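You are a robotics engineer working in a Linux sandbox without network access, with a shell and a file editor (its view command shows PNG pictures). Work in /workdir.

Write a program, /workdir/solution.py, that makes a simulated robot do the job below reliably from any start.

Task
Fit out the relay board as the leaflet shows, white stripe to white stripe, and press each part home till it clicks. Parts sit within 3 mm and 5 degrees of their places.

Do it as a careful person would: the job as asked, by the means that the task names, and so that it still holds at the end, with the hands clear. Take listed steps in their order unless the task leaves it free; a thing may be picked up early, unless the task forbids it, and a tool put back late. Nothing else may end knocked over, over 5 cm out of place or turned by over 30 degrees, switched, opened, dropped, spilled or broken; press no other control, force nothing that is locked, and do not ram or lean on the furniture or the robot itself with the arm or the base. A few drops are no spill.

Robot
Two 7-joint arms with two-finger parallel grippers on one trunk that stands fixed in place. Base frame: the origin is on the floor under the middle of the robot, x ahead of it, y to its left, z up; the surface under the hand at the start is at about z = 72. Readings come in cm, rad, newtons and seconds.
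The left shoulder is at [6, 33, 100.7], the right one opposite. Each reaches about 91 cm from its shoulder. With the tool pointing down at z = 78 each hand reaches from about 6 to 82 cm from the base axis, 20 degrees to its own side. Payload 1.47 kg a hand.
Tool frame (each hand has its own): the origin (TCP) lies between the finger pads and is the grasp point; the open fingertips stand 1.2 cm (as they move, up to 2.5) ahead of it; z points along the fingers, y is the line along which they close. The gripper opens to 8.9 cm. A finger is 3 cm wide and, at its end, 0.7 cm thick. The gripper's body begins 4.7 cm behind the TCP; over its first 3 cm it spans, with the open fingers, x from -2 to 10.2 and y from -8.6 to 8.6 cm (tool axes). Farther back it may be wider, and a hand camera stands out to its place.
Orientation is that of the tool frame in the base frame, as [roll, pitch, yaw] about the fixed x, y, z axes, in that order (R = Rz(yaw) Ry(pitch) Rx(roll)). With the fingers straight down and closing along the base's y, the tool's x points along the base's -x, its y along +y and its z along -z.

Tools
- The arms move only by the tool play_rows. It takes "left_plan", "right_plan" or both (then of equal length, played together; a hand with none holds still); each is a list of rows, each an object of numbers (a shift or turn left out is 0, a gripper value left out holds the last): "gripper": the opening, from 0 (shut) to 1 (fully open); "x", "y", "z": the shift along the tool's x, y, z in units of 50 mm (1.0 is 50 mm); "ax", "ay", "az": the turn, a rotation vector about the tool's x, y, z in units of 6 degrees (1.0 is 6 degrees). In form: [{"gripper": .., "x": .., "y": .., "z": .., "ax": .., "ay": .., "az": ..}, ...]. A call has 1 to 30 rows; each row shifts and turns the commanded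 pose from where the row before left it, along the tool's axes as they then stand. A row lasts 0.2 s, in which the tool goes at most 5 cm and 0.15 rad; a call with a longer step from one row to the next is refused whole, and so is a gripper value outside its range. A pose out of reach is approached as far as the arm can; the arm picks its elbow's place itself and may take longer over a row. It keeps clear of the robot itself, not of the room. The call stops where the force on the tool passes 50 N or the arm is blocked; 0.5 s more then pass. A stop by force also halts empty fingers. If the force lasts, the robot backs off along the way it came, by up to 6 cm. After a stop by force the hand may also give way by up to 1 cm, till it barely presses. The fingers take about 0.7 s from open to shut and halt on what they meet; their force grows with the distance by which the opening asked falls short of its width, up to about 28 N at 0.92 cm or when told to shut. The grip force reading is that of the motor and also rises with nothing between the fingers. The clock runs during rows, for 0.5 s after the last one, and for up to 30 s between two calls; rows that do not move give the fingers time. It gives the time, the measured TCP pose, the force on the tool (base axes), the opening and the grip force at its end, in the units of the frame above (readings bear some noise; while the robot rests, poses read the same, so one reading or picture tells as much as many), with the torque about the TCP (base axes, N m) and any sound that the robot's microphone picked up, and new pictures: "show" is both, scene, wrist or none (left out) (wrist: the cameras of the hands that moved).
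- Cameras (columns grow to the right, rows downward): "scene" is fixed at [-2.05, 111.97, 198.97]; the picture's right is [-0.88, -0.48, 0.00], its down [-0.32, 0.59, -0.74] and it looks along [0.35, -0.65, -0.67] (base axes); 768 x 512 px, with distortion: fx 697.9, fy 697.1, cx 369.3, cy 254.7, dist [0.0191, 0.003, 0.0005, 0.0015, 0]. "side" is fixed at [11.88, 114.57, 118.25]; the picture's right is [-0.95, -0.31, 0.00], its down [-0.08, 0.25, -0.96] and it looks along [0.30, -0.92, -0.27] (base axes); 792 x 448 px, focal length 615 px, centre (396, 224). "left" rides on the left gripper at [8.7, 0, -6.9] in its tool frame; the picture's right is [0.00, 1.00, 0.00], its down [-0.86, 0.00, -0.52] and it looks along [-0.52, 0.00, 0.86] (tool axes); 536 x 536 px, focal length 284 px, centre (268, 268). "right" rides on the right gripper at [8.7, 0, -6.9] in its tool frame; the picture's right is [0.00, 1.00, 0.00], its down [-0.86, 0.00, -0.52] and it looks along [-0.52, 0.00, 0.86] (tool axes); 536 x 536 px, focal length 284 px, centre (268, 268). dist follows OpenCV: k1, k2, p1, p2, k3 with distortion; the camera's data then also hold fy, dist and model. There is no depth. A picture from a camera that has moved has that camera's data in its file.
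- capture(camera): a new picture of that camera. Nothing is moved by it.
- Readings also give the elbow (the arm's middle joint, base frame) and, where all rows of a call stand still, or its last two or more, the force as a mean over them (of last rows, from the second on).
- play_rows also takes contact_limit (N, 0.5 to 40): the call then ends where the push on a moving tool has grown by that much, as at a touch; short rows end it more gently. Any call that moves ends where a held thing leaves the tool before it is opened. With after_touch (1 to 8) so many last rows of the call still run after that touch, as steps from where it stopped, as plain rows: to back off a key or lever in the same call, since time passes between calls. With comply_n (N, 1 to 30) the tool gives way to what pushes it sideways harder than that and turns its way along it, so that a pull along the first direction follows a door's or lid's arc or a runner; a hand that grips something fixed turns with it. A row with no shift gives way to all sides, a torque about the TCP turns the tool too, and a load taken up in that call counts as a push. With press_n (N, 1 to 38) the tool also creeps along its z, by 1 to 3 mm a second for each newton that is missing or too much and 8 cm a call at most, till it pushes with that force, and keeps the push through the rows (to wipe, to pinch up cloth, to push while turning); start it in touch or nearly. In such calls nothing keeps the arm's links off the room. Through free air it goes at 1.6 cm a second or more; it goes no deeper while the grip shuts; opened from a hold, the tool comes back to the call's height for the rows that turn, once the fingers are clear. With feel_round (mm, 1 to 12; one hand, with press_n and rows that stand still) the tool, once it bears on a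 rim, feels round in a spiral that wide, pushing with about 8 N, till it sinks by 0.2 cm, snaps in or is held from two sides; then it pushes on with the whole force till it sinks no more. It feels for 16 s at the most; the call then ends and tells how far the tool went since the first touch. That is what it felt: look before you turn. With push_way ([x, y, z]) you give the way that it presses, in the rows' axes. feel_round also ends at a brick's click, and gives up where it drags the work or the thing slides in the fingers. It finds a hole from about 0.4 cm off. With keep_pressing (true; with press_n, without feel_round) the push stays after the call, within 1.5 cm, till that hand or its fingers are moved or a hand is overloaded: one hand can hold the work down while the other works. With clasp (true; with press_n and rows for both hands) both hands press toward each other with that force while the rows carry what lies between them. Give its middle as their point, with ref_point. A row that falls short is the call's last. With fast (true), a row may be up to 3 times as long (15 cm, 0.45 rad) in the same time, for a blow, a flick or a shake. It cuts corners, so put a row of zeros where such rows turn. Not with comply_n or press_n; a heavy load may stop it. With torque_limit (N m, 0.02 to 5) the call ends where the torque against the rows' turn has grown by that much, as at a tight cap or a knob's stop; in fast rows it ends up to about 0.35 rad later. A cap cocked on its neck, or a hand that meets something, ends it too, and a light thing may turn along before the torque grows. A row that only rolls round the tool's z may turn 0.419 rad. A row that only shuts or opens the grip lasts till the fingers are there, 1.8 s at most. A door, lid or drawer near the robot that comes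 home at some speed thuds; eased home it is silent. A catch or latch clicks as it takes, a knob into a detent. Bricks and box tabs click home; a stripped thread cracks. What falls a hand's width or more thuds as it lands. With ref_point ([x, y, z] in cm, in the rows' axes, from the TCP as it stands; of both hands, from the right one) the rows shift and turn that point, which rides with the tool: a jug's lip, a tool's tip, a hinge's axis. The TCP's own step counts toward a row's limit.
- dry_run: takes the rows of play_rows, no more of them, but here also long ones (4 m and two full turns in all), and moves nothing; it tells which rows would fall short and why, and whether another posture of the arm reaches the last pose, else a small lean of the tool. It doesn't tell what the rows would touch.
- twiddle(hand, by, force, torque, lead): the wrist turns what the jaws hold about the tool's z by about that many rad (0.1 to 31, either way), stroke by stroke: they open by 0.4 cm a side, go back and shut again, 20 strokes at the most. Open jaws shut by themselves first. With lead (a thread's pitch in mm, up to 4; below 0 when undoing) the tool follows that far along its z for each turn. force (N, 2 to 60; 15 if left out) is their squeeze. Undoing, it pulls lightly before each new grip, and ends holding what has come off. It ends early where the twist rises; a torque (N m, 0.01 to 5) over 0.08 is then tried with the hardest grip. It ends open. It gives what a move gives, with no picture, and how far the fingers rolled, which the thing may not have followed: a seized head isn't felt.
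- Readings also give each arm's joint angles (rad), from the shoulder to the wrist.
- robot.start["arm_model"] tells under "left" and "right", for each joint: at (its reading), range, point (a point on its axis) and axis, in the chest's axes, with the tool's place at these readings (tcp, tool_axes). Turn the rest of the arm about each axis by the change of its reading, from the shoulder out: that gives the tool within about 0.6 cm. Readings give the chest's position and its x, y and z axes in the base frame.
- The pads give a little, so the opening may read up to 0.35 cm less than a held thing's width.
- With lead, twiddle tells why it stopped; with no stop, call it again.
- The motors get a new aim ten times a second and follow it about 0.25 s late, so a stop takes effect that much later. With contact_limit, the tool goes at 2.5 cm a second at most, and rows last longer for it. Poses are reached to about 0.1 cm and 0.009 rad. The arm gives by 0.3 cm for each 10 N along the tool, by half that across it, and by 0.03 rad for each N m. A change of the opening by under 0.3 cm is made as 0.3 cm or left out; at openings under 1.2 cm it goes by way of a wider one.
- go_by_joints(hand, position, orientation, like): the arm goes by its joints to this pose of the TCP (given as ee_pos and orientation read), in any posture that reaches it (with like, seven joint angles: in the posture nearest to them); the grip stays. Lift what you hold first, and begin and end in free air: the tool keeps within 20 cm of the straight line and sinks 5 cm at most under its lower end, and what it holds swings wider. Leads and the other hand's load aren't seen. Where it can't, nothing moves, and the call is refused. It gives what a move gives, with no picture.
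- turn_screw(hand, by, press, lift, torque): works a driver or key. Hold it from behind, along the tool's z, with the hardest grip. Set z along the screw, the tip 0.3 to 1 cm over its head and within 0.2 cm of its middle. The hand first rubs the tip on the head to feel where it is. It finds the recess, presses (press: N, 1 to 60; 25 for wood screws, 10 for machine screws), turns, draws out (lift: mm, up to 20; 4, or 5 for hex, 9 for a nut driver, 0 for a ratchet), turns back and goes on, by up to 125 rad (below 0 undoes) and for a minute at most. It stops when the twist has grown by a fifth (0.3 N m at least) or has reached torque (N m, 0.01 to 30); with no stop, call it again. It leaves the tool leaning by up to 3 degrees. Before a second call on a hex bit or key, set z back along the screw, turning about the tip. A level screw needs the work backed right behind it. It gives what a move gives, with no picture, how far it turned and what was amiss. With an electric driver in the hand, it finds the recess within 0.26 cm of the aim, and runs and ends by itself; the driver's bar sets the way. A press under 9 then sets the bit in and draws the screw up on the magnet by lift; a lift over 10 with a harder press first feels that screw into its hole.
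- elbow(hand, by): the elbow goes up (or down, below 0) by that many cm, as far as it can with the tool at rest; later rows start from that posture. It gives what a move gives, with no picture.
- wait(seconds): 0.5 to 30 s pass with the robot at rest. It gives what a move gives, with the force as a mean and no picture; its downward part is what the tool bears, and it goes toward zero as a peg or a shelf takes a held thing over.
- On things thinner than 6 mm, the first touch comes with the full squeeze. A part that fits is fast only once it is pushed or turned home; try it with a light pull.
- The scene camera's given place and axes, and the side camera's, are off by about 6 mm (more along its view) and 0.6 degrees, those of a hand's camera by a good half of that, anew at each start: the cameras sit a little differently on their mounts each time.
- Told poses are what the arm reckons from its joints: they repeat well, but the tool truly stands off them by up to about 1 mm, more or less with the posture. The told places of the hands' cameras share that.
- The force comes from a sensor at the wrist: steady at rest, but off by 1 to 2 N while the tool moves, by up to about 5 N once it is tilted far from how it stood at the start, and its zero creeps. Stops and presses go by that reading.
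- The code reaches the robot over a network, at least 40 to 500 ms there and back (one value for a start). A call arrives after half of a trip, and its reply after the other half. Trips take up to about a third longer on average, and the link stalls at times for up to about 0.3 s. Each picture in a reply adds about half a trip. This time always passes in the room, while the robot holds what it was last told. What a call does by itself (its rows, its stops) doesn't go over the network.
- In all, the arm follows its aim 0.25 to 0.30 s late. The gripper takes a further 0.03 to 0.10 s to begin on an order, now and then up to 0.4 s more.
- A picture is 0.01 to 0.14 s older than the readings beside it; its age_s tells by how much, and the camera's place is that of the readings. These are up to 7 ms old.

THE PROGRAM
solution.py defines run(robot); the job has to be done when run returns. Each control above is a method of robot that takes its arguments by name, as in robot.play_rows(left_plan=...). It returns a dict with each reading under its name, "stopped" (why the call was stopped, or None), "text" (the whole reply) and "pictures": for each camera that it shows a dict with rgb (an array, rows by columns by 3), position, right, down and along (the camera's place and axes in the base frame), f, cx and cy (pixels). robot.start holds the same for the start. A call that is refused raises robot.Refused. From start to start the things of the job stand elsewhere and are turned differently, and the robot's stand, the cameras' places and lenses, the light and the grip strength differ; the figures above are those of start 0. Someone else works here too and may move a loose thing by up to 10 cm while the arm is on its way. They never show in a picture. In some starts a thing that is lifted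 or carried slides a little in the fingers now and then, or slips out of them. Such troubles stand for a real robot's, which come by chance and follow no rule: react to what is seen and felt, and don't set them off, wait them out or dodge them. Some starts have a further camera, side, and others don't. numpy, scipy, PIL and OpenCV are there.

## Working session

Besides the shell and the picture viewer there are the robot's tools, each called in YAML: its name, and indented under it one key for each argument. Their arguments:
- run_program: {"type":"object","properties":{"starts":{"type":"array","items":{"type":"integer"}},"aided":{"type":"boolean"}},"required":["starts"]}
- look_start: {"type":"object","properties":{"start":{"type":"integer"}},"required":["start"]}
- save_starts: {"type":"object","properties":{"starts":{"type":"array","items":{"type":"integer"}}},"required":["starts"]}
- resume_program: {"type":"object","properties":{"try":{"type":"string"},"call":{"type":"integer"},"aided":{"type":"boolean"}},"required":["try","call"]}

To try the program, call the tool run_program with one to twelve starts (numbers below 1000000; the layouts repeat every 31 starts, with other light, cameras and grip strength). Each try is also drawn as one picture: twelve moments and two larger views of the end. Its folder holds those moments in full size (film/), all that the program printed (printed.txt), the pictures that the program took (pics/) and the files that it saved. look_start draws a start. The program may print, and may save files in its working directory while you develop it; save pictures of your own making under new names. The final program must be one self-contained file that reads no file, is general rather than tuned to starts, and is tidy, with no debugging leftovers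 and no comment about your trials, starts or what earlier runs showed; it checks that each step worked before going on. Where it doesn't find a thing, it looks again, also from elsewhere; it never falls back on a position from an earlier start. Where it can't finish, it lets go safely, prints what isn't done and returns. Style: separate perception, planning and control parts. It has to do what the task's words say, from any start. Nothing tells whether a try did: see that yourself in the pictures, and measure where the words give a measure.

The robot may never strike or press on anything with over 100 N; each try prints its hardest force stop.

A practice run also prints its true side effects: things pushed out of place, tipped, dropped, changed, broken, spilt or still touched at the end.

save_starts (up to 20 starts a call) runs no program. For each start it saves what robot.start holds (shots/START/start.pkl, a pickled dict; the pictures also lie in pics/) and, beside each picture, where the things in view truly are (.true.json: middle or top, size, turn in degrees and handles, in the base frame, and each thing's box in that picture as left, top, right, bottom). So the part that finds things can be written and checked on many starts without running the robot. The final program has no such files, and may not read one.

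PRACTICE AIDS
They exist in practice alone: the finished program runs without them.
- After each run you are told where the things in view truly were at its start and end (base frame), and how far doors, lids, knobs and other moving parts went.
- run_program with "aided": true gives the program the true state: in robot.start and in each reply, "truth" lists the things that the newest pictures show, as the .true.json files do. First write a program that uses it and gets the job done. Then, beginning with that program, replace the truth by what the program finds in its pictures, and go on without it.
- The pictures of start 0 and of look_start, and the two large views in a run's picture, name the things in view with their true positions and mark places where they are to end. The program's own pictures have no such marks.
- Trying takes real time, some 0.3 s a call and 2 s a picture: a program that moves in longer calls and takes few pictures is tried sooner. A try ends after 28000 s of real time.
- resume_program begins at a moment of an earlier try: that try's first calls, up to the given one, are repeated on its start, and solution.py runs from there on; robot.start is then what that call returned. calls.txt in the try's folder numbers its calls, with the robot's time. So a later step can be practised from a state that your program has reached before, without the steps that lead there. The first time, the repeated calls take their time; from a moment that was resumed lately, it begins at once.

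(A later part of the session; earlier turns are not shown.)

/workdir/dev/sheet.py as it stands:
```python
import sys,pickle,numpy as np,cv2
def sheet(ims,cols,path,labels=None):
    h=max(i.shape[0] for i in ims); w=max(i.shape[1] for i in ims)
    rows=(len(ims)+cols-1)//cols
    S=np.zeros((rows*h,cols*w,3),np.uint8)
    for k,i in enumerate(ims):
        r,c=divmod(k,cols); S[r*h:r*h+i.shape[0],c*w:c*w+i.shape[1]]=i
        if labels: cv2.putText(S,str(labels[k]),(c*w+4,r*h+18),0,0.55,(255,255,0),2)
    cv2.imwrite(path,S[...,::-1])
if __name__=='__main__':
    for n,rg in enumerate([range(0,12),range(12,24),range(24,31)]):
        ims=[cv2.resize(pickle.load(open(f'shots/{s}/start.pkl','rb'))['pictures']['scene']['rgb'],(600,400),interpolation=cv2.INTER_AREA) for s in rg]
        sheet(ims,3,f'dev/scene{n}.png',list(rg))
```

View /workdir/dev/a.png

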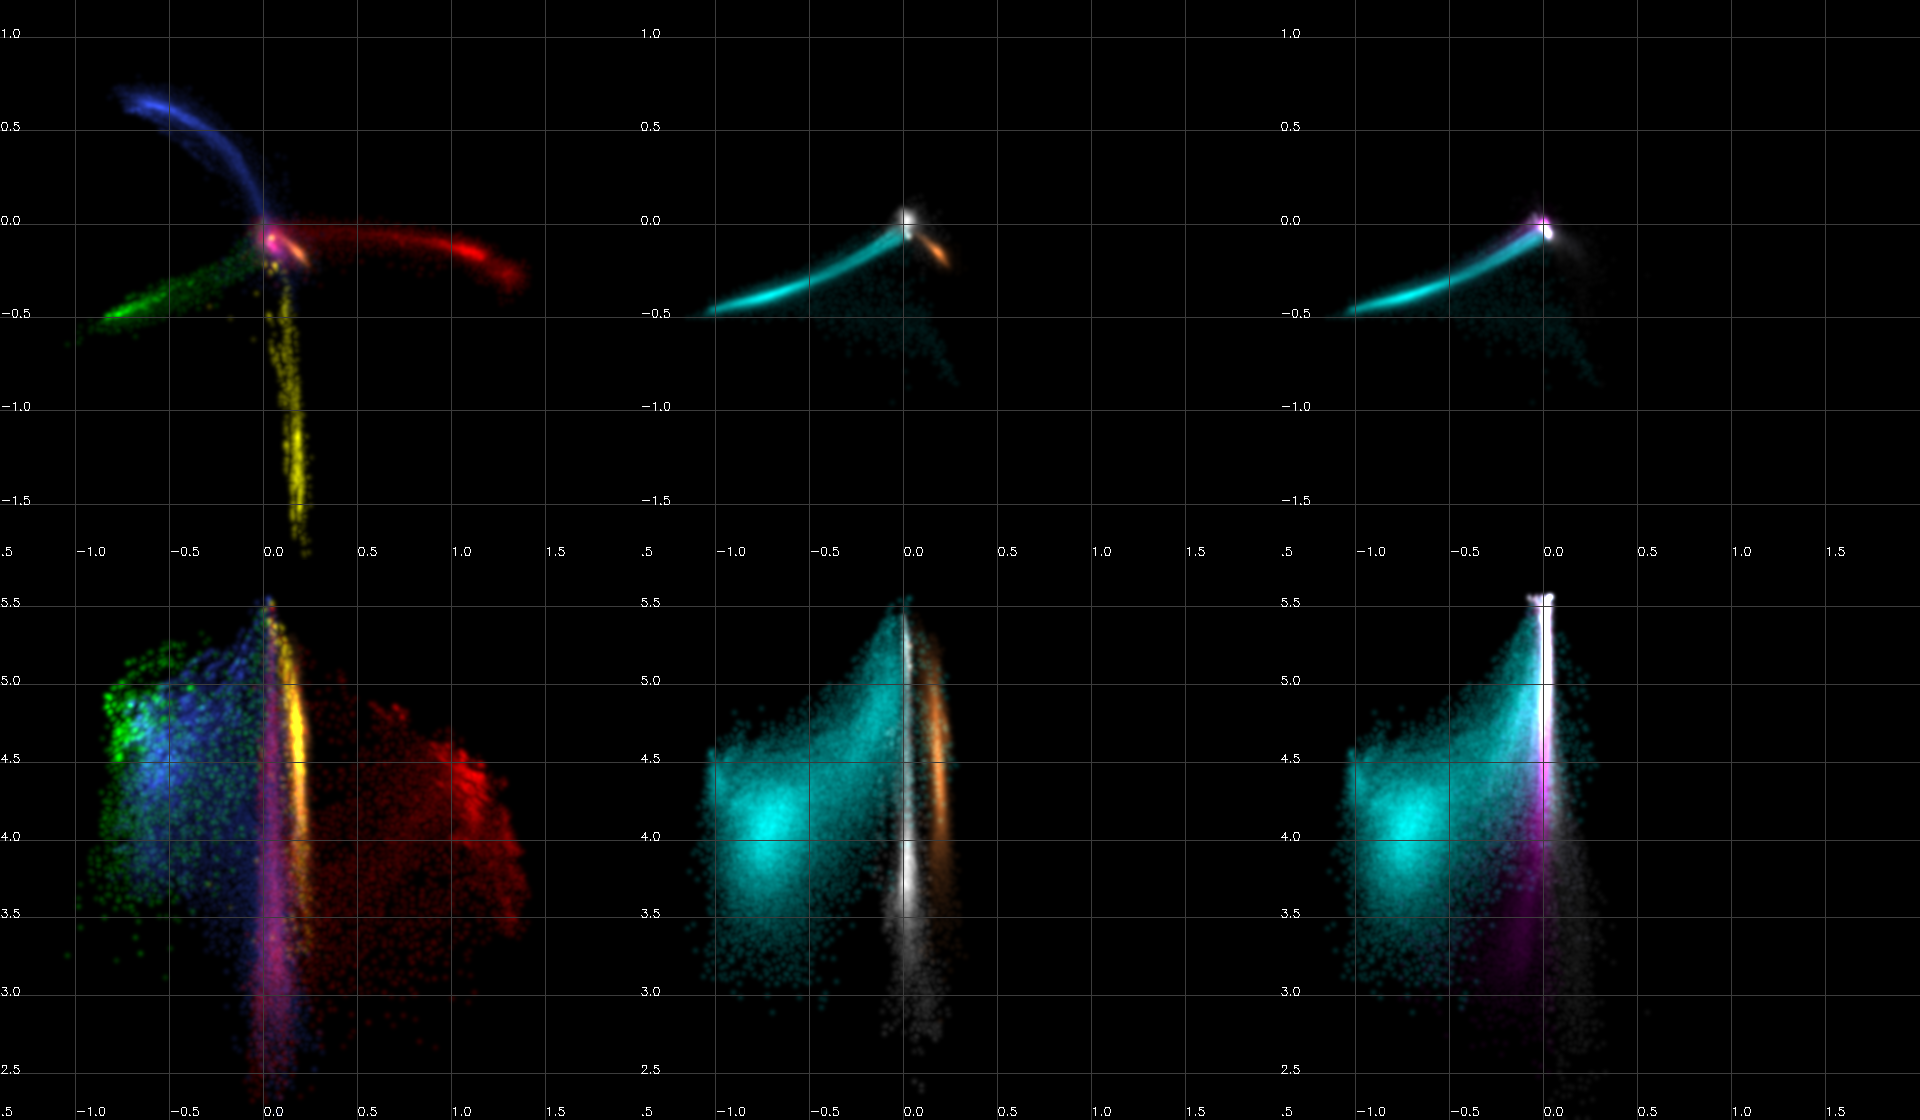

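```bash
cd /workdir; ls; ls dev dev/src; cat dev/build.py; cat dev/src/a_geometry.py dev/src/b_models.py
```

```text
dev
pics
runs
shots
solution.py
start0
dev:
__pycache__
a.png
b.png
base.py
board0.pkl
build.py
cal.pkl
col.pkl
exp.py
kin.py
kin0.py
lay.py
meas.py
measboard.py
measfing.py
measpart.py
measslot.py
off.py
ortho.py
scene0.png
scene1.png
scene2.png
sheet.py
sol.py
src
t1.py
t2.py
t3.py
t3b.py
t4.py
v.py
w0.png
w1.png

dev/src:
a_geometry.py
b_models.py
c_vision.py
import glob,sys
src=''.join(open(f).read().rstrip('\n')+'\n\n\n' for f in sorted(glob.glob('/workdir/dev/src/*.py'))).rstrip('\n')+'\n'
open('/workdir/dev/sol.py','w').write(src)
if len(sys.argv)>1:
    hook='' if sys.argv[1]=='final' else '\n\n'+open('/workdir/dev/hook.py').read()
    open('/workdir/solution.py','w').write(src+hook)
"""Fits out the relay board: red relay, three blue relays, terminal block, fuse, capacitor.

The parts lie on their sides. One hand picks a part up by the pin end of its body and passes it
to the other, which takes it by the top, lines it up with its socket in the wrist camera and
presses it home. Lengths are in cm, forces in N, poses are 4 x 4 matrices.
"""
import itertools
from collections import namedtuple

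import cv2
import numpy as np
from scipy import ndimage
from scipy.optimize import least_squares
from scipy.spatial import cKDTree
from scipy.spatial.transform import Rotation

# ======================================================================================
# Geometry
# ======================================================================================

X, Y, Z = np.eye(3)
SIGNS = np.array(list(itertools.product((-1.0, 1.0), repeat=3)))
Box = namedtuple("Box", "pose half paint")


def unit(v):
    return v / np.maximum(np.linalg.norm(v, axis=-1, keepdims=True), 1e-9)


def frame(rotation=np.eye(3), position=(0, 0, 0)):
    pose = np.zeros(np.shape(rotation)[:-2] + (4, 4))
    pose[..., :3, :3], pose[..., :3, 3], pose[..., 3, 3] = rotation, position, 1
    return pose


def shift(*position):
    return frame(position=np.ravel(position))


def turn(axis, degrees):
    return frame(Rotation.from_rotvec(np.multiply.outer(np.radians(degrees), axis)).as_matrix())


def twist(vector):
    """The pose for a shift and a rotation vector, given as six numbers."""
    return frame(Rotation.from_rotvec(vector[..., 3:]).as_matrix(), vector[..., :3])


def untwist(pose):
    turned = Rotation.from_matrix(pose[..., :3, :3]).as_rotvec()
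    return np.concatenate([pose[..., :3, 3], turned], -1)


def inverse(pose):
    back = np.swapaxes(pose[..., :3, :3], -1, -2)
    return frame(back, -(back @ pose[..., :3, 3:])[..., 0])


def carry(pose, points):
    """Points given in a pose's frame, in the outer frame. Several poses give several sets."""
    origin = pose[..., :3, 3] if pose.ndim == 2 else pose[..., None, :3, 3]
    return points @ np.swapaxes(pose[..., :3, :3], -1, -2) + origin


def apart(a, b):
    """Distance and angle in degrees between two poses."""
    step = untwist(inverse(a) @ b)
    return np.linalg.norm(step[:3]), np.degrees(np.linalg.norm(step[3:]))


def between(a, b, share):
    return a @ twist(share * untwist(inverse(a) @ b))


def span(x, y, z, paint=None):
    """The box between the given limits."""
    limits = np.array([x, y, z], float)
    return Box(shift(limits.mean(1)), np.abs(limits[:, 1] - limits[:, 0]) / 2, paint)


def placed(pose, boxes, grow=0.0):
    return [Box(pose @ b.pose, b.half + grow, b.paint) for b in boxes]


def box_distance(box, points):
    """Signed distance of points from a box."""
    beyond = np.abs(carry(inverse(box.pose), points)) - box.half
    return np.linalg.norm(np.maximum(beyond, 0), axis=-1) + np.minimum(beyond.max(-1), 0)


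def box_skin(box, pitch):
    """Points all over a box's surface."""
    axes = [np.linspace(-1, 1, int(np.ceil(2 * h / pitch)) + 1) for h in box.half]
    grid = np.stack(np.meshgrid(*axes), -1).reshape(-1, 3)
    return carry(box.pose, grid[np.abs(grid).max(1) == 1] * box.half)


def hidden(points, eye, boxes):
    """Which points have a box between them and the eye."""
    blocked = np.zeros(points.shape[:-1], bool)
    for box in boxes:
        back = inverse(box.pose)
        start = carry(back, points)
        ray = carry(back, eye) - start + 1e-9
        a, b = (-box.half - start) / ray, (box.half - start) / ray
        enter, leave = np.minimum(a, b).max(-1), np.maximum(a, b).min(-1)
        blocked = blocked | ((enter < leave) & (leave > 0) & (enter < 1))
    return blocked


def segment(start, end, pitch=0.25, inset=0.1):
    """Rows of (point, direction) along a straight edge."""
    start, end = np.array(start, float), np.array(end, float)
    count = max(1, round(np.linalg.norm(end - start) / pitch))
    share = inset + (1 - 2 * inset) * (np.arange(count)[:, None] + 0.5) / count
    return np.c_[start + share * (end - start), np.tile(unit(end - start), (count, 1))]


def rectangle(x, y, z, pitch=0.25, inset=0.1):
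    """The edges of a level rectangle, counter-clockwise."""
    corners = [(x[1], y[1], z), (x[0], y[1], z), (x[0], y[0], z), (x[1], y[0], z)]
    return np.concatenate([segment(corners[i - 1], corners[i], pitch, inset) for i in range(4)])

# ======================================================================================
# What the things look like
# ======================================================================================

HANDS = ("left", "right")
OTHER = {"left": "right", "right": "left"}
TABLE_GUESS = 72.0
FULL_OPEN = 8.88
PAD_HALF = 1.5

# The board's frame lies level with the socket tops; x points to the sockets' white stripes.
SOCKET_HEIGHT = 2.65
SOCKET_HALF = 1.654
PCB_LEVEL = -1.55
SOCKETS = {"MAIN": (3.3, 8.1), "COIL 1": (3.3, 2.7), "COIL 2": (3.3, -2.7), "COIL 3": (3.3, -8.1),
           "24 V IN": (-3.3, 6.8), "FUSE": (-3.3, 0.0), "4700 uF": (-3.3, -6.8)}
LEAFLET_ORDER = [("red relay", "MAIN"), ("blue relay", "COIL 1"), ("blue relay", "COIL 2"),
                 ("blue relay", "COIL 3"), ("terminal block", "24 V IN"), ("fuse", "FUSE"),
                 ("capacitor", "4700 uF")]
PCB_X, PCB_Y = (-7.25, 7.75), (-11.5, 11.5)
BOARD = [span((-7.7, 8.3), (-13.5, 13.5), (-SOCKET_HEIGHT, -2.25), "grey"),
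         span(PCB_X, PCB_Y, (PCB_LEVEL - 0.16, PCB_LEVEL), "pcb")]
BOARD += [span((x - SOCKET_HALF, x + SOCKET_HALF), (y - SOCKET_HALF, y + SOCKET_HALF),
               (PCB_LEVEL, 0), "socket") for x, y in SOCKETS.values()]
HOLDER = span((-6.25, 6.25), (-5.5, 5.5), (-1.6, 0), "grey")
BLADE_LENGTH = 1.1


def board_outline():
    """Rows of (point, direction, sign); the sign is 1 where the left side is the brighter."""
    rows = [(rectangle(PCB_X, PCB_Y, PCB_LEVEL, 1.2), 0)]
    for name, (x, y) in SOCKETS.items():
        across = (y - SOCKET_HALF, y + SOCKET_HALF)
        rows.append((rectangle((x - SOCKET_HALF, x + SOCKET_HALF), across, 0, 0.6), 0))
        if name != "FUSE":
            rows.append((rectangle((x + 1.26, x + 1.632), (y - 1.318, y + 1.318), 0.01, 0.45), 1))
    return np.concatenate([np.c_[edge, np.full(len(edge), sign)] for edge, sign in rows])


BOARD_OUTLINE = board_outline()


def fingertip(width):
    """How far the fingertips stand ahead of the TCP at this opening."""
    return np.sqrt(5.5 ** 2 - (width / 2 - 0.8935) ** 2) - 3.004


def finger_boxes(width):
    tip, inner, boxes = fingertip(width), width / 2, []
    for half, y, z in ((PAD_HALF, (inner, inner + 0.7), (tip - 3.7, tip)),
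                       (0.9, (inner + 0.7, inner + 1.4), (tip - 3.7, tip - 0.75)),
                       (1.5, (inner + 0.4, inner + 2.2), (tip - 5.0, tip - 3.7)),
                       (1.7, (inner + 0.2, inner + 3.6), (tip - 6.4, tip - 5.0)),
                       (1.9, (inner * 0.7, max(6.4, inner + 4.1)), (-9.0, tip - 6.4))):
        boxes += [span((-half, half), np.multiply(side, y), z, "hand") for side in (1, -1)]
    return boxes


HAND_BODY = [span((-2.0, 2.0), (-5.2, 5.2), (-7.0, -4.7), "hand"),
             span((-3.75, 3.75), (-5.2, 5.2), (-15.0, -7.0), "hand"),
             span((-6.0, -3.75), (-1.8, 1.8), (-15.0, -8.3), "hand")]
HAND_CAMERA = span((3.75, 11.2), (-2.4, 2.4), (-11.0, -4.7), "hand")


def hand_boxes(width):
    return finger_boxes(width) + HAND_BODY + [HAND_CAMERA]
```

```bash
cd /workdir; cat dev/src/c_vision.py; cat dev/off.py; cat dev/kin.py
```

```text
# ======================================================================================
# Perception: pictures and edge fitting
# ======================================================================================


PALM_ROW = 450


class Camera:
    """A wrist camera: the correction of its told place, and its colour balance."""

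    def __init__(self):
        self.mount = np.eye(4)
        self.gains = np.ones(3, np.float32)


class View:
    """One wrist picture, with the hands as they stood when it was taken."""

    def __init__(self, hand, camera, picture, tools, widths):
        self.hand, self.camera, self.raw, self.tools = hand, camera, picture["rgb"], tools
        axes = np.c_[picture["right"], picture["down"], picture["along"]]
        self.told = frame(Rotation.from_matrix(axes).as_matrix(), picture["position"])
        self.focal = picture["f"]
        self.centre = np.array([picture["cx"], picture["cy"]]) - 0.5
        self.size = np.array(self.raw.shape[1::-1])
        other = OTHER[hand]
        self.own_boxes = placed(tools[hand], finger_boxes(widths[hand]) + HAND_BODY)
        self.other_boxes = placed(tools[other], hand_boxes(widths[other]))
        self.maps = {}

    @property
    def pose(self):
        return self.told @ self.camera.mount

    @property
    def eye(self):
        return self.pose[:3, 3]

    def pixels(self, seen):
        """Where points given in the camera's frame fall in the picture."""
        return self.centre + self.focal * seen[..., :2] / np.maximum(seen[..., 2:], 0.3)

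    def project(self, points):
        return self.pixels(carry(inverse(self.pose), points))

    def inside(self, pixels, margin=3):
        return ((pixels >= margin) & (pixels < self.size - margin)).all(-1)

    def paint(self, canvas, boxes, value):
        for box in boxes:
            seen = carry(inverse(self.pose), box_skin(box, 6.0))
            corners = self.pixels(seen[seen[:, 2] > 0.5])
            if len(corners) > 2:
                hull = cv2.convexHull(np.clip(corners * 8, -3e4, 3e4).astype(np.int32))
                cv2.fillConvexPoly(canvas, hull, value, shift=3)
        return canvas

    def open_pixels(self):
        """Mask of the pixels that no hand covers."""
        covered = np.zeros(self.raw.shape[:2], np.uint8)
        self.paint(covered, placed(np.eye(4), self.own_boxes + self.other_boxes, 0.1), 1)
        covered[PALM_ROW:] = 1
        return covered == 0


def lookup(image, pixels, smooth=cv2.INTER_LINEAR):
    """An image's values at the given pixels; zero outside."""
    flat = pixels.reshape(len(pixels), -1, 2).astype(np.float32)
    return cv2.remap(image, flat, None, smooth).reshape(pixels.shape[:-1] + image.shape[2:])


def find_edges(view, pixels, along, sign, reach):
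    """Offset and strength of the best edge across each given bit of outline."""
    across = np.c_[along[:, 1], -along[:, 0]]
    steps = np.arange(-reach - 1.5, reach + 1.51, 0.25)
    line = pixels[:, None] + steps[:, None] * across[:, None]
    image = view.raw.astype(np.float32)
    profile = sum(lookup(image, line + k * along[:, None], cv2.INTER_CUBIC) for k in (-1, 0, 1)) / 3
    slope = 4 * ndimage.gaussian_filter1d(profile, 2.5, axis=1, order=1)
    height = np.where(sign[:, None] == 0, np.linalg.norm(slope, axis=2),
                      np.maximum(0, slope.sum(2) / 1.73 * sign[:, None]))
    middle, steps = height[:, 1:-1], steps[1:-1]
    peak = (middle > height[:, :-2]) & (middle >= height[:, 2:]) & (np.abs(steps) <= reach)
    merit = np.where(peak, np.sqrt(middle) * np.exp(-(steps / reach) ** 2), 0)
    best, rows = merit.argmax(1), np.arange(len(pixels))
    a, b, c = (height[rows, best + k] for k in range(3))
    offset = steps[best] + 0.125 * (a - c) / np.minimum(a - 2 * b + c, -1e-6)
    contrast = b / (3.0 + 0.04 * profile[rows, best + 1].mean(1))
    return across, offset, np.where(merit.max(1) > 0, np.clip(contrast - 0.5, 0, 1), 0)


def edge_equations(view, pose, outline, reach):
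    """For each bit of outline in view: its change with the pose, its offset and its weight."""
    seen_from = inverse(view.pose) @ pose
    seen = carry(seen_from, outline[:, :3])
    pixels = view.pixels(seen)
    along = view.pixels(seen + 0.01 * outline[:, 3:6] @ seen_from[:3, :3].T) - pixels
    usable = view.inside(pixels, reach + 3) & (seen[:, 2] > 2)
    usable &= np.linalg.norm(along, axis=1) * seen[:, 2] > 0.002 * view.focal
    if not usable.any():
        return np.zeros((0, 6)), np.zeros((0, 2)), np.zeros(0), np.zeros(0)
    outline, seen, pixels, along = outline[usable], seen[usable], pixels[usable], unit(along[usable])
    across, offset, weight = find_edges(view, pixels, along, outline[:, 6], reach)
    ray = np.c_[across, -(across * seen[:, :2]).sum(1) / seen[:, 2]] * view.focal / seen[:, 2:]
    push = ray @ seen_from[:3, :3]
    change = np.c_[push, np.cross(outline[:, :3], push)]
    return change, across * view.focal / seen[:, 2:], offset, weight


Fit = namedtuple("Fit", "pose information support")


def fit_edges(pose, views, outline_of, reaches, leeway, play=0.04):
    """Moves a model till its outline lies on the pictures' edges.

    outline_of(view, pose) gives the bits in sight. leeway is how far the pose may be off, as six
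    numbers; play is how far each picture's told place may be. support is the share of the
    outline that ends on an edge.
    """
    first, slips = pose, np.zeros(2 * len(views))
    prior = 1 / np.r_[leeway, np.full(len(slips), play if len(views) > 1 else 1e-4)] ** 2
    for reach in reaches:
        blocks = []
        for i, view in enumerate(views):
            change, slide, offset, weight = edge_equations(view, pose, outline_of(view, pose), reach)
            spread = np.zeros((len(offset), len(slips)))
            spread[:, 2 * i:2 * i + 2] = slide
            blocks.append(np.c_[change, spread, offset, weight])
        table = np.concatenate(blocks)
        change, offset, weight = table[:, :-2], table[:, -2], table[:, -1]
        gone = np.r_[untwist(inverse(first) @ pose), np.zeros(len(slips))]
        step = np.r_[np.zeros(6), slips]
        for scale in np.geomspace(reach, max(0.4, reach / 4), 4):
            trust = weight / (1 + ((offset - change @ step) / scale) ** 2) ** 2 / 0.7 ** 2
            information = change.T @ (change * trust[:, None]) + np.diag(prior)
            step = np.linalg.solve(information, change.T @ (trust * offset) - prior * gone)
        pose, slips = pose @ twist(step[:6]), step[6:]
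    hits = weight * np.exp(-((offset - change @ step) / 0.9) ** 2)
    return Fit(pose, information[:6, :6], hits.sum() / max(len(hits), 20))


def ground_grid(x, y, z, pitch):
    axes = np.meshgrid(np.arange(*x, pitch), np.arange(*y, pitch), indexing="ij")
    return np.stack(np.broadcast_arrays(*axes, z), -1)


# ======================================================================================
# Perception: the board, and the cameras' true places
# ======================================================================================


def fit_board(view, pose, reaches, cover=()):
    """The board's pose as one picture shows it; cover lists boxes that may stand in the way."""
    def outline_of(view, pose):
        boxes = placed(pose, BOARD[2:], -0.02)
        boxes += placed(np.eye(4), view.own_boxes + view.other_boxes + list(cover), 0.15)
        points = carry(pose, BOARD_OUTLINE[:, :3])
        above_palm = view.project(points)[:, 1] < PALM_ROW
        return BOARD_OUTLINE[above_palm & ~hidden(points, view.eye, boxes)]

    leeway = [1, 1, 1, 0.02, 0.02, 0.05]
    return fit_edges(pose, [view], outline_of, reaches, leeway)


def board_pattern():
    """Points of the board with how green and how bright each one should look."""
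    flat = ground_grid((-9.0, 9.6), (-13.5, 13.6), PCB_LEVEL, 0.9).reshape(-1, 3)
    off_socket = np.min([box_distance(b, flat) for b in BOARD[2:]], 0) > 0.6
    on_pcb = box_distance(BOARD[1], flat) < 0.01
    rows = [np.c_[flat, 2.0 * on_pcb - 1, 0 * on_pcb][off_socket]]
    for name, (x, y) in SOCKETS.items():
        for dx, dy in itertools.product((-1.446, -0.7, 0.6, 1.446), (-1.1, -0.4, 0.4, 1.1)):
            bright = 3 * np.sign(dx) if abs(dx) > 1 and name != "FUSE" else 0
            rows.append([[x + dx, y + dy, 0, -2, bright]])
    return np.concatenate(rows)


def match_board(view, guesses, spread, rng):
    """The best level pose of the board near the guesses, and how well it matches, up to 1."""
    red, green, blue = np.moveaxis(view.raw.astype(np.float32) + 8, 2, 0)
    is_open = view.open_pixels()
    greenness = np.clip(8 * (green / np.maximum(1.12 * red, 0.95 * blue) - 1), -1, 1) * is_open
    brightness = np.clip(red / cv2.GaussianBlur(red, (0, 0), 6) - 1, -1, 1) * is_open
    cues = cv2.GaussianBlur(np.dstack([greenness, brightness]), (0, 0), 1.5)
    pattern = board_pattern()
    poses = guesses
    for scale in (1, 0.6, 0.35, 0.2, 0.1, 0.05):
        moves = rng.normal(size=(500, 6)) * scale * np.array(spread)
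        poses = np.concatenate([poses, poses[rng.integers(len(poses), size=500)] @ twist(moves)])
        seen = lookup(cues, view.project(carry(poses, pattern[:, :3])))
        score = (seen * pattern[:, 3:]).sum((1, 2)) / np.abs(pattern[:, 3:]).sum()
        poses = poses[np.argsort(-score)[:12]]
    return poses[0], score.max()


def find_board(view, rng):
    """The board's pose from one picture, or None."""
    pitch = 0.5
    grid = ground_grid((30, 95), (-60, 60), TABLE_GUESS + SOCKET_HEIGHT + PCB_LEVEL, pitch)
    red, green, blue = np.moveaxis(view.raw.astype(np.float32) + 8, 2, 0)
    is_green = (green > 1.25 * red) & (green > blue) & view.open_pixels()
    share = ndimage.uniform_filter(lookup(is_green.astype(np.float32), view.project(grid)), 32)
    x, y, _ = grid[np.unravel_index(share.argmax(), share.shape)]
    guesses = shift(x, y, TABLE_GUESS + SOCKET_HEIGHT) @ turn(Z, np.arange(0, 360, 90))
    tries = [match_board(view, guess[None], [1.5, 2.5, 0.2, 0, 0, 0.25], rng) for guess in guesses]
    pose, match = max(tries, key=lambda found: found[1])
    fit = fit_board(view, pose, (4, 3, 2, 1.5))
    return fit.pose if match > 0.3 and fit.support > 0.5 else None


def calibrate(sightings, cameras):
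    """Sets both cameras' mounts so that all sightings of the board agree; returns its pose.

    A sighting is a view with the board's pose in the camera's frame and that pose's information.
    """
    view, seen, _ = sightings[0]
    start = untwist(view.pose @ seen)
    weights = []
    for view, seen, information in sightings:
        lever = np.eye(6)
        lever[:3, 3:] = np.cross(np.eye(3), inverse(seen)[:3, 3]).T * -1
        arm_error = lever @ np.diag([0.04] * 3 + [0.001] * 3) ** 2 @ lever.T
        weights.append(np.linalg.cholesky(np.linalg.inv(np.linalg.inv(information) + arm_error)).T)

    def unpack(x):
        return shift(x[:3]) @ turn(Z, np.degrees(x[3])), dict(zip(HANDS, twist(x[4:].reshape(2, 6))))

    def misfit(x):
        board, mounts = unpack(x)
        rows = [weight @ untwist(inverse(view.told @ mounts[view.hand] @ seen) @ board)
                for (view, seen, _), weight in zip(sightings, weights)]
        level = (x[2] - SOCKET_HEIGHT - TABLE_GUESS) / 0.3
        return np.r_[np.ravel(rows), x[4:] / np.tile([0.4] * 3 + [0.007] * 3, 2), level]

    x = least_squares(misfit, np.r_[start[:3], start[5], np.zeros(12)], loss="soft_l1", f_scale=2).x
    board, mounts = unpack(x)
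    for hand in HANDS:
        cameras[hand].mount = mounts[hand]
    return board

import pickle,sys,time,numpy as np,cv2
sys.path.insert(0,'/workdir/dev')
import subprocess; subprocess.run([sys.executable,'/workdir/dev/build.py'])
from sol import *
import sol
from sheet import sheet
np.set_printoptions(precision=2,suppress=True,linewidth=170)
STARTS=[1,2,3,6,7,9,10,12,15,17,20,21]
def tools(st): return {h:frame(Rotation.from_euler('xyz',st[h+'_orientation']).as_matrix(),st[h+'_ee_pos']) for h in HANDS}
def load(path):
    L=pickle.load(open(path,'rb'));cams={h:Camera() for h in HANDS};V=[]
    for tag,h,p,st in L:
        v=View(h,cams[h],p,tools(st),{k:st[k+'_width'] for k in HANDS});v.tag=tag;v.truth=st.get('truth',[]);V.append(v)
    return V,cams
def dots(im,uv,col=(255,0,0),k=1,r=1.0):
    for u in uv: cv2.circle(im,tuple((((u+.5)*k-.5)*16).astype(int)),int(16*r),col,-1,cv2.LINE_AA,4)
import numpy as np
from scipy.spatial.transform import Rotation as Rot
SIDE={'left':1.0,'right':-1.0}
def unit(v): return v/np.maximum(np.linalg.norm(v,axis=-1,keepdims=True),1e-9)
def rot(ax,a):
    a=np.asarray(a,float);R=np.zeros(a.shape+(3,3));i,j,k=ax,(ax+1)%3,(ax+2)%3
    R[...,i,i]=1;R[...,j,j]=R[...,k,k]=np.cos(a);R[...,k,j]=np.sin(a);R[...,j,k]=-np.sin(a);return R
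UP=np.array([5.25,0,29.3]);FORE=np.array([-7.75,0,34.25]);HAND=np.array([-7.6,0,24.68])
LO=np.array([-3.054,-2.024,-3.054,-0.052,-3.054,-1.658,-3.054]);HI=np.array([3.054,2.059,3.054,3.159,3.054,3.106,3.054])
SPH=[(1,(0,-8,0),6),(1,(0,-5,9),5.4),(1,(0,0,18),5),(2,(0,0,-6),5),(3,(0,0,0),5.5),(3,(0,8,0),5.6),(3,(-4,6,6),5),(3,(-7.75,1,14),5),(4,(0,0,-15),4.8),(4,(0,-4,-8),4.8),(4,(0,-7.5,0),4.8),(5,(0,0,0),4.6),(6,(0,0,-10),4.6),(6,(0,0,-4),4.6),(6,(0,0,2),4.6)]
class Kin:
    def __init__(s,h,zc=100.7):
        s.side=SIDE[h];s.S=np.array([6,33*s.side,zc]);s.sg=np.array([-s.side,1]*4)[:7]
    def frames(s,q):
        q=np.asarray(q)*s.sg;R=[];M=np.eye(3)
        for j in range(7): M=M@rot(2-j%2,q[...,j]);R.append(M)
        S=s.S+0*q[...,:3];E=S+R[2]@UP;W=E+R[3]@FORE
        return R,[S,S,S+R[2][...,2]*29.3,E,W,W,W+R[5]@np.array([-7.6,0,9.7])]
    def fk(s,q):
        R,P=s.frames(q);return P[5]+R[5]@HAND,R[6]*[-1,-1,1]
    def spheres(s,q):
        R,P=s.frames(q);return np.stack([P[j]+R[j]@(np.array(o)*[1,s.side,1]) for j,o,r in SPH],-2),np.array([r for _,_,r in SPH])
    def ik(s,p,R,sw=np.radians(np.arange(-90,91,7.5))):
        n=len(sw);sw=np.tile(sw,2);fl=np.repeat([1.,-1.],n)[:,None];z=R[:,2]
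        a,b=np.linalg.norm(UP),np.linalg.norm(FORE);al,be=np.arctan2(UP[0],UP[2]),np.arctan2(-FORE[0],FORE[2])
        a5=np.tile(unit(p-24.68*z-s.S),(2*n,1))
        u=-fl*unit(a5-(a5@z)[:,None]*z)
        for it in range(40):
            W=p-HAND[2]*z-HAND[0]*u;d=np.linalg.norm(W-s.S,axis=1);e=(W-s.S)/d[:,None]
            up=unit([0,0,1]-e[:,2:]*e);v=np.cos(sw)[:,None]*up+np.sin(sw)[:,None]*s.side*np.cross(up,e)
            g=np.arccos(np.clip((a*a+d*d-b*b)/(2*a*d),-1,1))+al
            k=np.arccos(np.clip((b*b+d*d-a*a)/(2*b*d),-1,1))+be
            a5=np.cos(k)[:,None]*e-np.sin(k)[:,None]*v
            u=unit(0.3*u-0.7*fl*unit(a5-(a5@z)[:,None]*z))
        z3=np.cos(g)[:,None]*e+np.sin(g)[:,None]*v;y=np.cross(v,e)
        R3=np.stack([np.cross(y,z3),y,z3],-1);R4=np.stack([np.cross(y,a5),y,a5],-1)
        def zyz(M,sg): return np.stack([np.arctan2(sg*M[:,1,2],sg*M[:,0,2]),sg*np.arccos(np.clip(M[:,2,2],-1,1)),np.arctan2(sg*M[:,2,1],-sg*M[:,2,0])],-1)
        w=zyz(R4.transpose(0,2,1)@(R*[-1,-1,1]),fl[:,0])
        q=np.concatenate([np.c_[zyz(R3,sg),g+k,w] for sg in(1,-1)])*s.sg;sw=np.tile(sw,2)
        pp,RR=s.fk(q);ok=(np.linalg.norm(pp-p,axis=1)<0.03)&(np.abs(RR-R).max((1,2))<2e-3)&(q>LO+0.04).all(1)&(q<HI-0.04).all(1)
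        return q[ok],sw[ok]
    def swivel(s,q):
        R,P=s.frames(q);e=unit(P[4]-s.S);up=unit([0,0,1]-e[2]*e);v=np.cross(e,R[2][:,1])
        return np.degrees(np.arctan2(v@np.cross(up,e)*s.side,v@up))
```

```bash
cd /workdir; cat dev/base.py; cat dev/exp.py; cat solution.py; cat dev/lay.py dev/sheet.py
```

```text
import numpy as np, pickle, os, sys, time
from scipy.spatial.transform import Rotation as Rot
DOWN=np.diag([-1.,1.,-1.])
def Rz(a): return Rot.from_euler('z',a,degrees=True).as_matrix()
def Ry(a): return Rot.from_euler('y',a,degrees=True).as_matrix()
def Rx(a): return Rot.from_euler('x',a,degrees=True).as_matrix()
class Bot:
    def __init__(s,robot):
        s.r=robot; s.last=robot.start; s.log=[]
    def pose(s,h):
        return np.array(s.last[h+'_ee_pos'],float),Rot.from_euler('xyz',s.last[h+'_orientation']).as_matrix()
    def rows(s,h,p1,R1,step=4.0,turn=0.14,grip=None):
        p0,R0=s.pose(h); p1=np.array(p1,float)
        rv=Rot.from_matrix(R0.T@R1).as_rotvec()
        n=int(max(1,np.ceil(np.linalg.norm(p1-p0)/step),np.ceil(np.linalg.norm(rv)/turn)))
        out=[]
        for i in range(n):
            R=R0@Rot.from_rotvec(rv*i/n).as_matrix()
            d=R.T@(p1-p0)/n/5; a=rv/n/np.radians(6)
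            row=dict(x=float(d[0]),y=float(d[1]),z=float(d[2]),ax=float(a[0]),ay=float(a[1]),az=float(a[2]))
            if grip is not None: row['gripper']=float(grip)
            out.append(row)
        return out
    def play(s,h,rows,**kw):
        for i in range(0,len(rows),30):
            s.last=s.r.play_rows(**{h+'_plan':rows[i:i+30]},**kw)
            if s.last['stopped']: print('STOP',s.last['stopped']); break
        return s.last
    def go(s,h,p,R,step=4.0,grip=None,**kw):
        s.play(h,s.rows(h,p,R,step=step,grip=grip),**kw)
        q,Q=s.pose(h)
        print(h,'t',s.last['t'],'to',np.round(p,2),'err',np.round(q-p,2),'rot err',np.round(np.degrees(Rot.from_matrix(Q@R.T).as_rotvec()),2),'F',s.last[h+'_contact_force'],'w',s.last[h+'_width'],'q',s.last[h+'_joint angles'])
        return s.last
    def grip(s,h,g):
        s.play(h,[dict(gripper=g)]); print('grip',g,s.last[h+'_width'],s.last[h+'_gripper_force'])
    def shot(s,c,tag=''):
        r=s.r.capture(camera=c); s.log.append((tag,c,r)); return r
    def save(s): pickle.dump(s.log,open('log.pkl','wb'))
import sys; sys.path.insert(0,'/workdir/dev')
from base import *
from kin import *
np.set_printoptions(precision=2,suppress=True,linewidth=170)
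class Bot2(Bot):
    def __init__(s,robot,wall=-50.4):
        super().__init__(robot); s.k={h:Kin(h) for h in SIDE}; s.wall=wall
    def q(s,h): return np.array(s.last[h+'_joint angles'])
    def rep(s,h,p,R,tag=''):
        q,Q=s.pose(h);c,r=s.k[h].spheres(s.q(h))
        print(tag,h[0],'t',s.last['t'],np.round(p,2),'e',np.round(q-p,2),'r',np.round(np.degrees(Rot.from_matrix(Q@R.T).as_rotvec()),2),'F',s.last[h+'_contact_force'],'w',s.last[h+'_width'],'q',s.q(h),'sw %.0f'%s.k[h].swivel(s.q(h)),'miny %.1f'%(c[:,1]-r).min(),s.last['stopped'] or '')
    def choose(s,h,p,R,sw=None):
        q,w=s.k[h].ik(np.array(p,float),R); c,r=s.k[h].spheres(q)
        cl=(c[...,1]-r).min(1)-s.wall
        want=sw if sw is not None else (-25 if h=='right' else 20)
        cost=np.abs(q-s.q(h))@np.array([1,1,1,1,.5,.5,.15])+5*np.maximum(0,4-cl)+np.abs(np.degrees(w)-want)/15+3*(q[:,5]<0.25)+2*np.maximum(0,np.abs(q[:,6])-2.8)
        return q[np.argmin(cost)]
    def jgo(s,h,p,R,sw=None):
        q=s.choose(h,p,R,sw)
        t=time.time()
        try: s.last=s.r.go_by_joints(hand=h,position=[float(v) for v in p],orientation=Rot.from_matrix(R).as_euler('xyz').tolist(),like=q.tolist())
        except s.r.Refused as e: print('REFUSED',e,q); return
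        s.rep(h,np.array(p,float),R,'J dq %.2f'%np.abs(q-s.q(h)).max())
    def go(s,h,p,R,step=4.0,grip=None,**kw):
        s.play(h,s.rows(h,p,R,step=step,grip=grip),**kw); s.rep(h,np.array(p,float),R,'L')
    def shot(s,c,tag=''):
        r=s.r.capture(camera=c); s.log.append((tag,c,r['pictures'][c],{k:v for k,v in s.last.items() if k not in('pictures',)})); return r
import sys; sys.path.insert(0,'/workdir/dev')
from exp import *
def view(P,yaw,tilt,dist,ahead=-18):
    R=Rz(yaw)@Ry(tilt)@DOWN
    a=np.radians(31.1+ahead); d=np.array([-np.sin(a),0,np.cos(a)])
    return np.array(P)-R@(np.array([8.7,0,-6.9])+dist*d),R
def run(robot):
    b=Bot2(robot)
    for h in SIDE: b.log.append(('start',h,robot.start['pictures'][h],{k:v for k,v in robot.start.items() if k!='pictures'}))
    H=[t['centre'] for t in robot.start['truth'] if 'holder' in t['name']]
    n=[t['name'] for t in robot.start['truth'] if 'holder' in t['name']][0]
    B=np.array([H[0][0]+3.3,H[0][1]+(22.5 if 'right' in n else -22.5),74.6]); b.wall=B[1]-48.4; print(B)
    def look(h,P,yaw,tilt,dist,tag,ahead=-18):
        p,R=view(P,yaw,tilt,dist,ahead)
        q,w=b.k[h].ik(p,R)
        if not len(q): print('no ik',P,yaw,tilt,p); return
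        b.jgo(h,p,R); b.shot(h,tag)
    b.jgo('right',[36,-28,99],Rz(-30)@DOWN,-15)
    for h in SIDE:
        s=SIDE[h]
        look(h,B+[-22,s*22,-2],s*30,15,36,'survey',-15)
        look(h,B+[0,s*30,-2],s*40,0,36,'survey',-15)
        look(h,B+[2,s*22,-2],-s*40,0,34,'survey',-15)
        look(h,B+[0,s*3,0],0,-15,26,'board',-12)
        look(h,B+[0,s*3,0],-s*90,10,22,'board',-5)
        look(h,B+[-2,s*4,0],s*90,0,24,'board',-8)
        look(h,B+[-3,s*4,0],-s*165,0,20,'board',-15)
        look(h,B+[-20,s*3,-2],-s*90,0,30,'survey',-15)
        if h=='right':
            for yaw in (30,-40,100):
                c=[t['centre'] for t in robot.capture(camera='scene').get('truth',[])+robot.start['truth'] if 'capac' in t['name']]
                if c and c[0][0]<73 and c[0][1]>b.wall+14: look(h,np.array(c[0]),yaw,-10,18,'cap',-3)
        b.jgo(h,[36,s*28,99],Rz(-s*40)@DOWN)
    b.save()
import json,pickle,glob,numpy as np
def things(s):
    out={}
    for f in sorted(glob.glob(f'/workdir/shots/{s}/pics/*.true.json')):
        for t in json.load(open(f))['things']:
            out[(t['name'],tuple(t['centre']))]=t
    return list(out.values())
if __name__=='__main__':
  for s in range(31):
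    d=pickle.load(open(f'/workdir/shots/{s}/start.pkl','rb'))
    print('==',s,d['left_ee_pos'],d['right_ee_pos'],{c:(p['rgb'].shape[:2],p['f']) for c,p in d['pictures'].items()},d['pictures']['scene']['position'])
    for t in things(s): print('    ',t['name'],t['centre'],t['size'],t['yaw'],t['tilt'],t['foot_top_z'], {k:v for k,v in t.items() if k not in('name','centre','size','yaw','tilt','foot_top_z','box')} or '')
import sys,pickle,numpy as np,cv2
def sheet(ims,cols,path,labels=None):
    h=max(i.shape[0] for i in ims); w=max(i.shape[1] for i in ims)
    rows=(len(ims)+cols-1)//cols
    S=np.zeros((rows*h,cols*w,3),np.uint8)
    for k,i in enumerate(ims):
        r,c=divmod(k,cols); S[r*h:r*h+i.shape[0],c*w:c*w+i.shape[1]]=i
        if labels: cv2.putText(S,str(labels[k]),(c*w+4,r*h+18),0,0.55,(255,255,0),2)
    cv2.imwrite(path,S[...,::-1])
if __name__=='__main__':
    for n,rg in enumerate([range(0,12),range(12,24),range(24,31)]):
        ims=[cv2.resize(pickle.load(open(f'shots/{s}/start.pkl','rb'))['pictures']['scene']['rgb'],(600,400),interpolation=cv2.INTER_AREA) for s in rg]
        sheet(ims,3,f'dev/scene{n}.png',list(rg))
```

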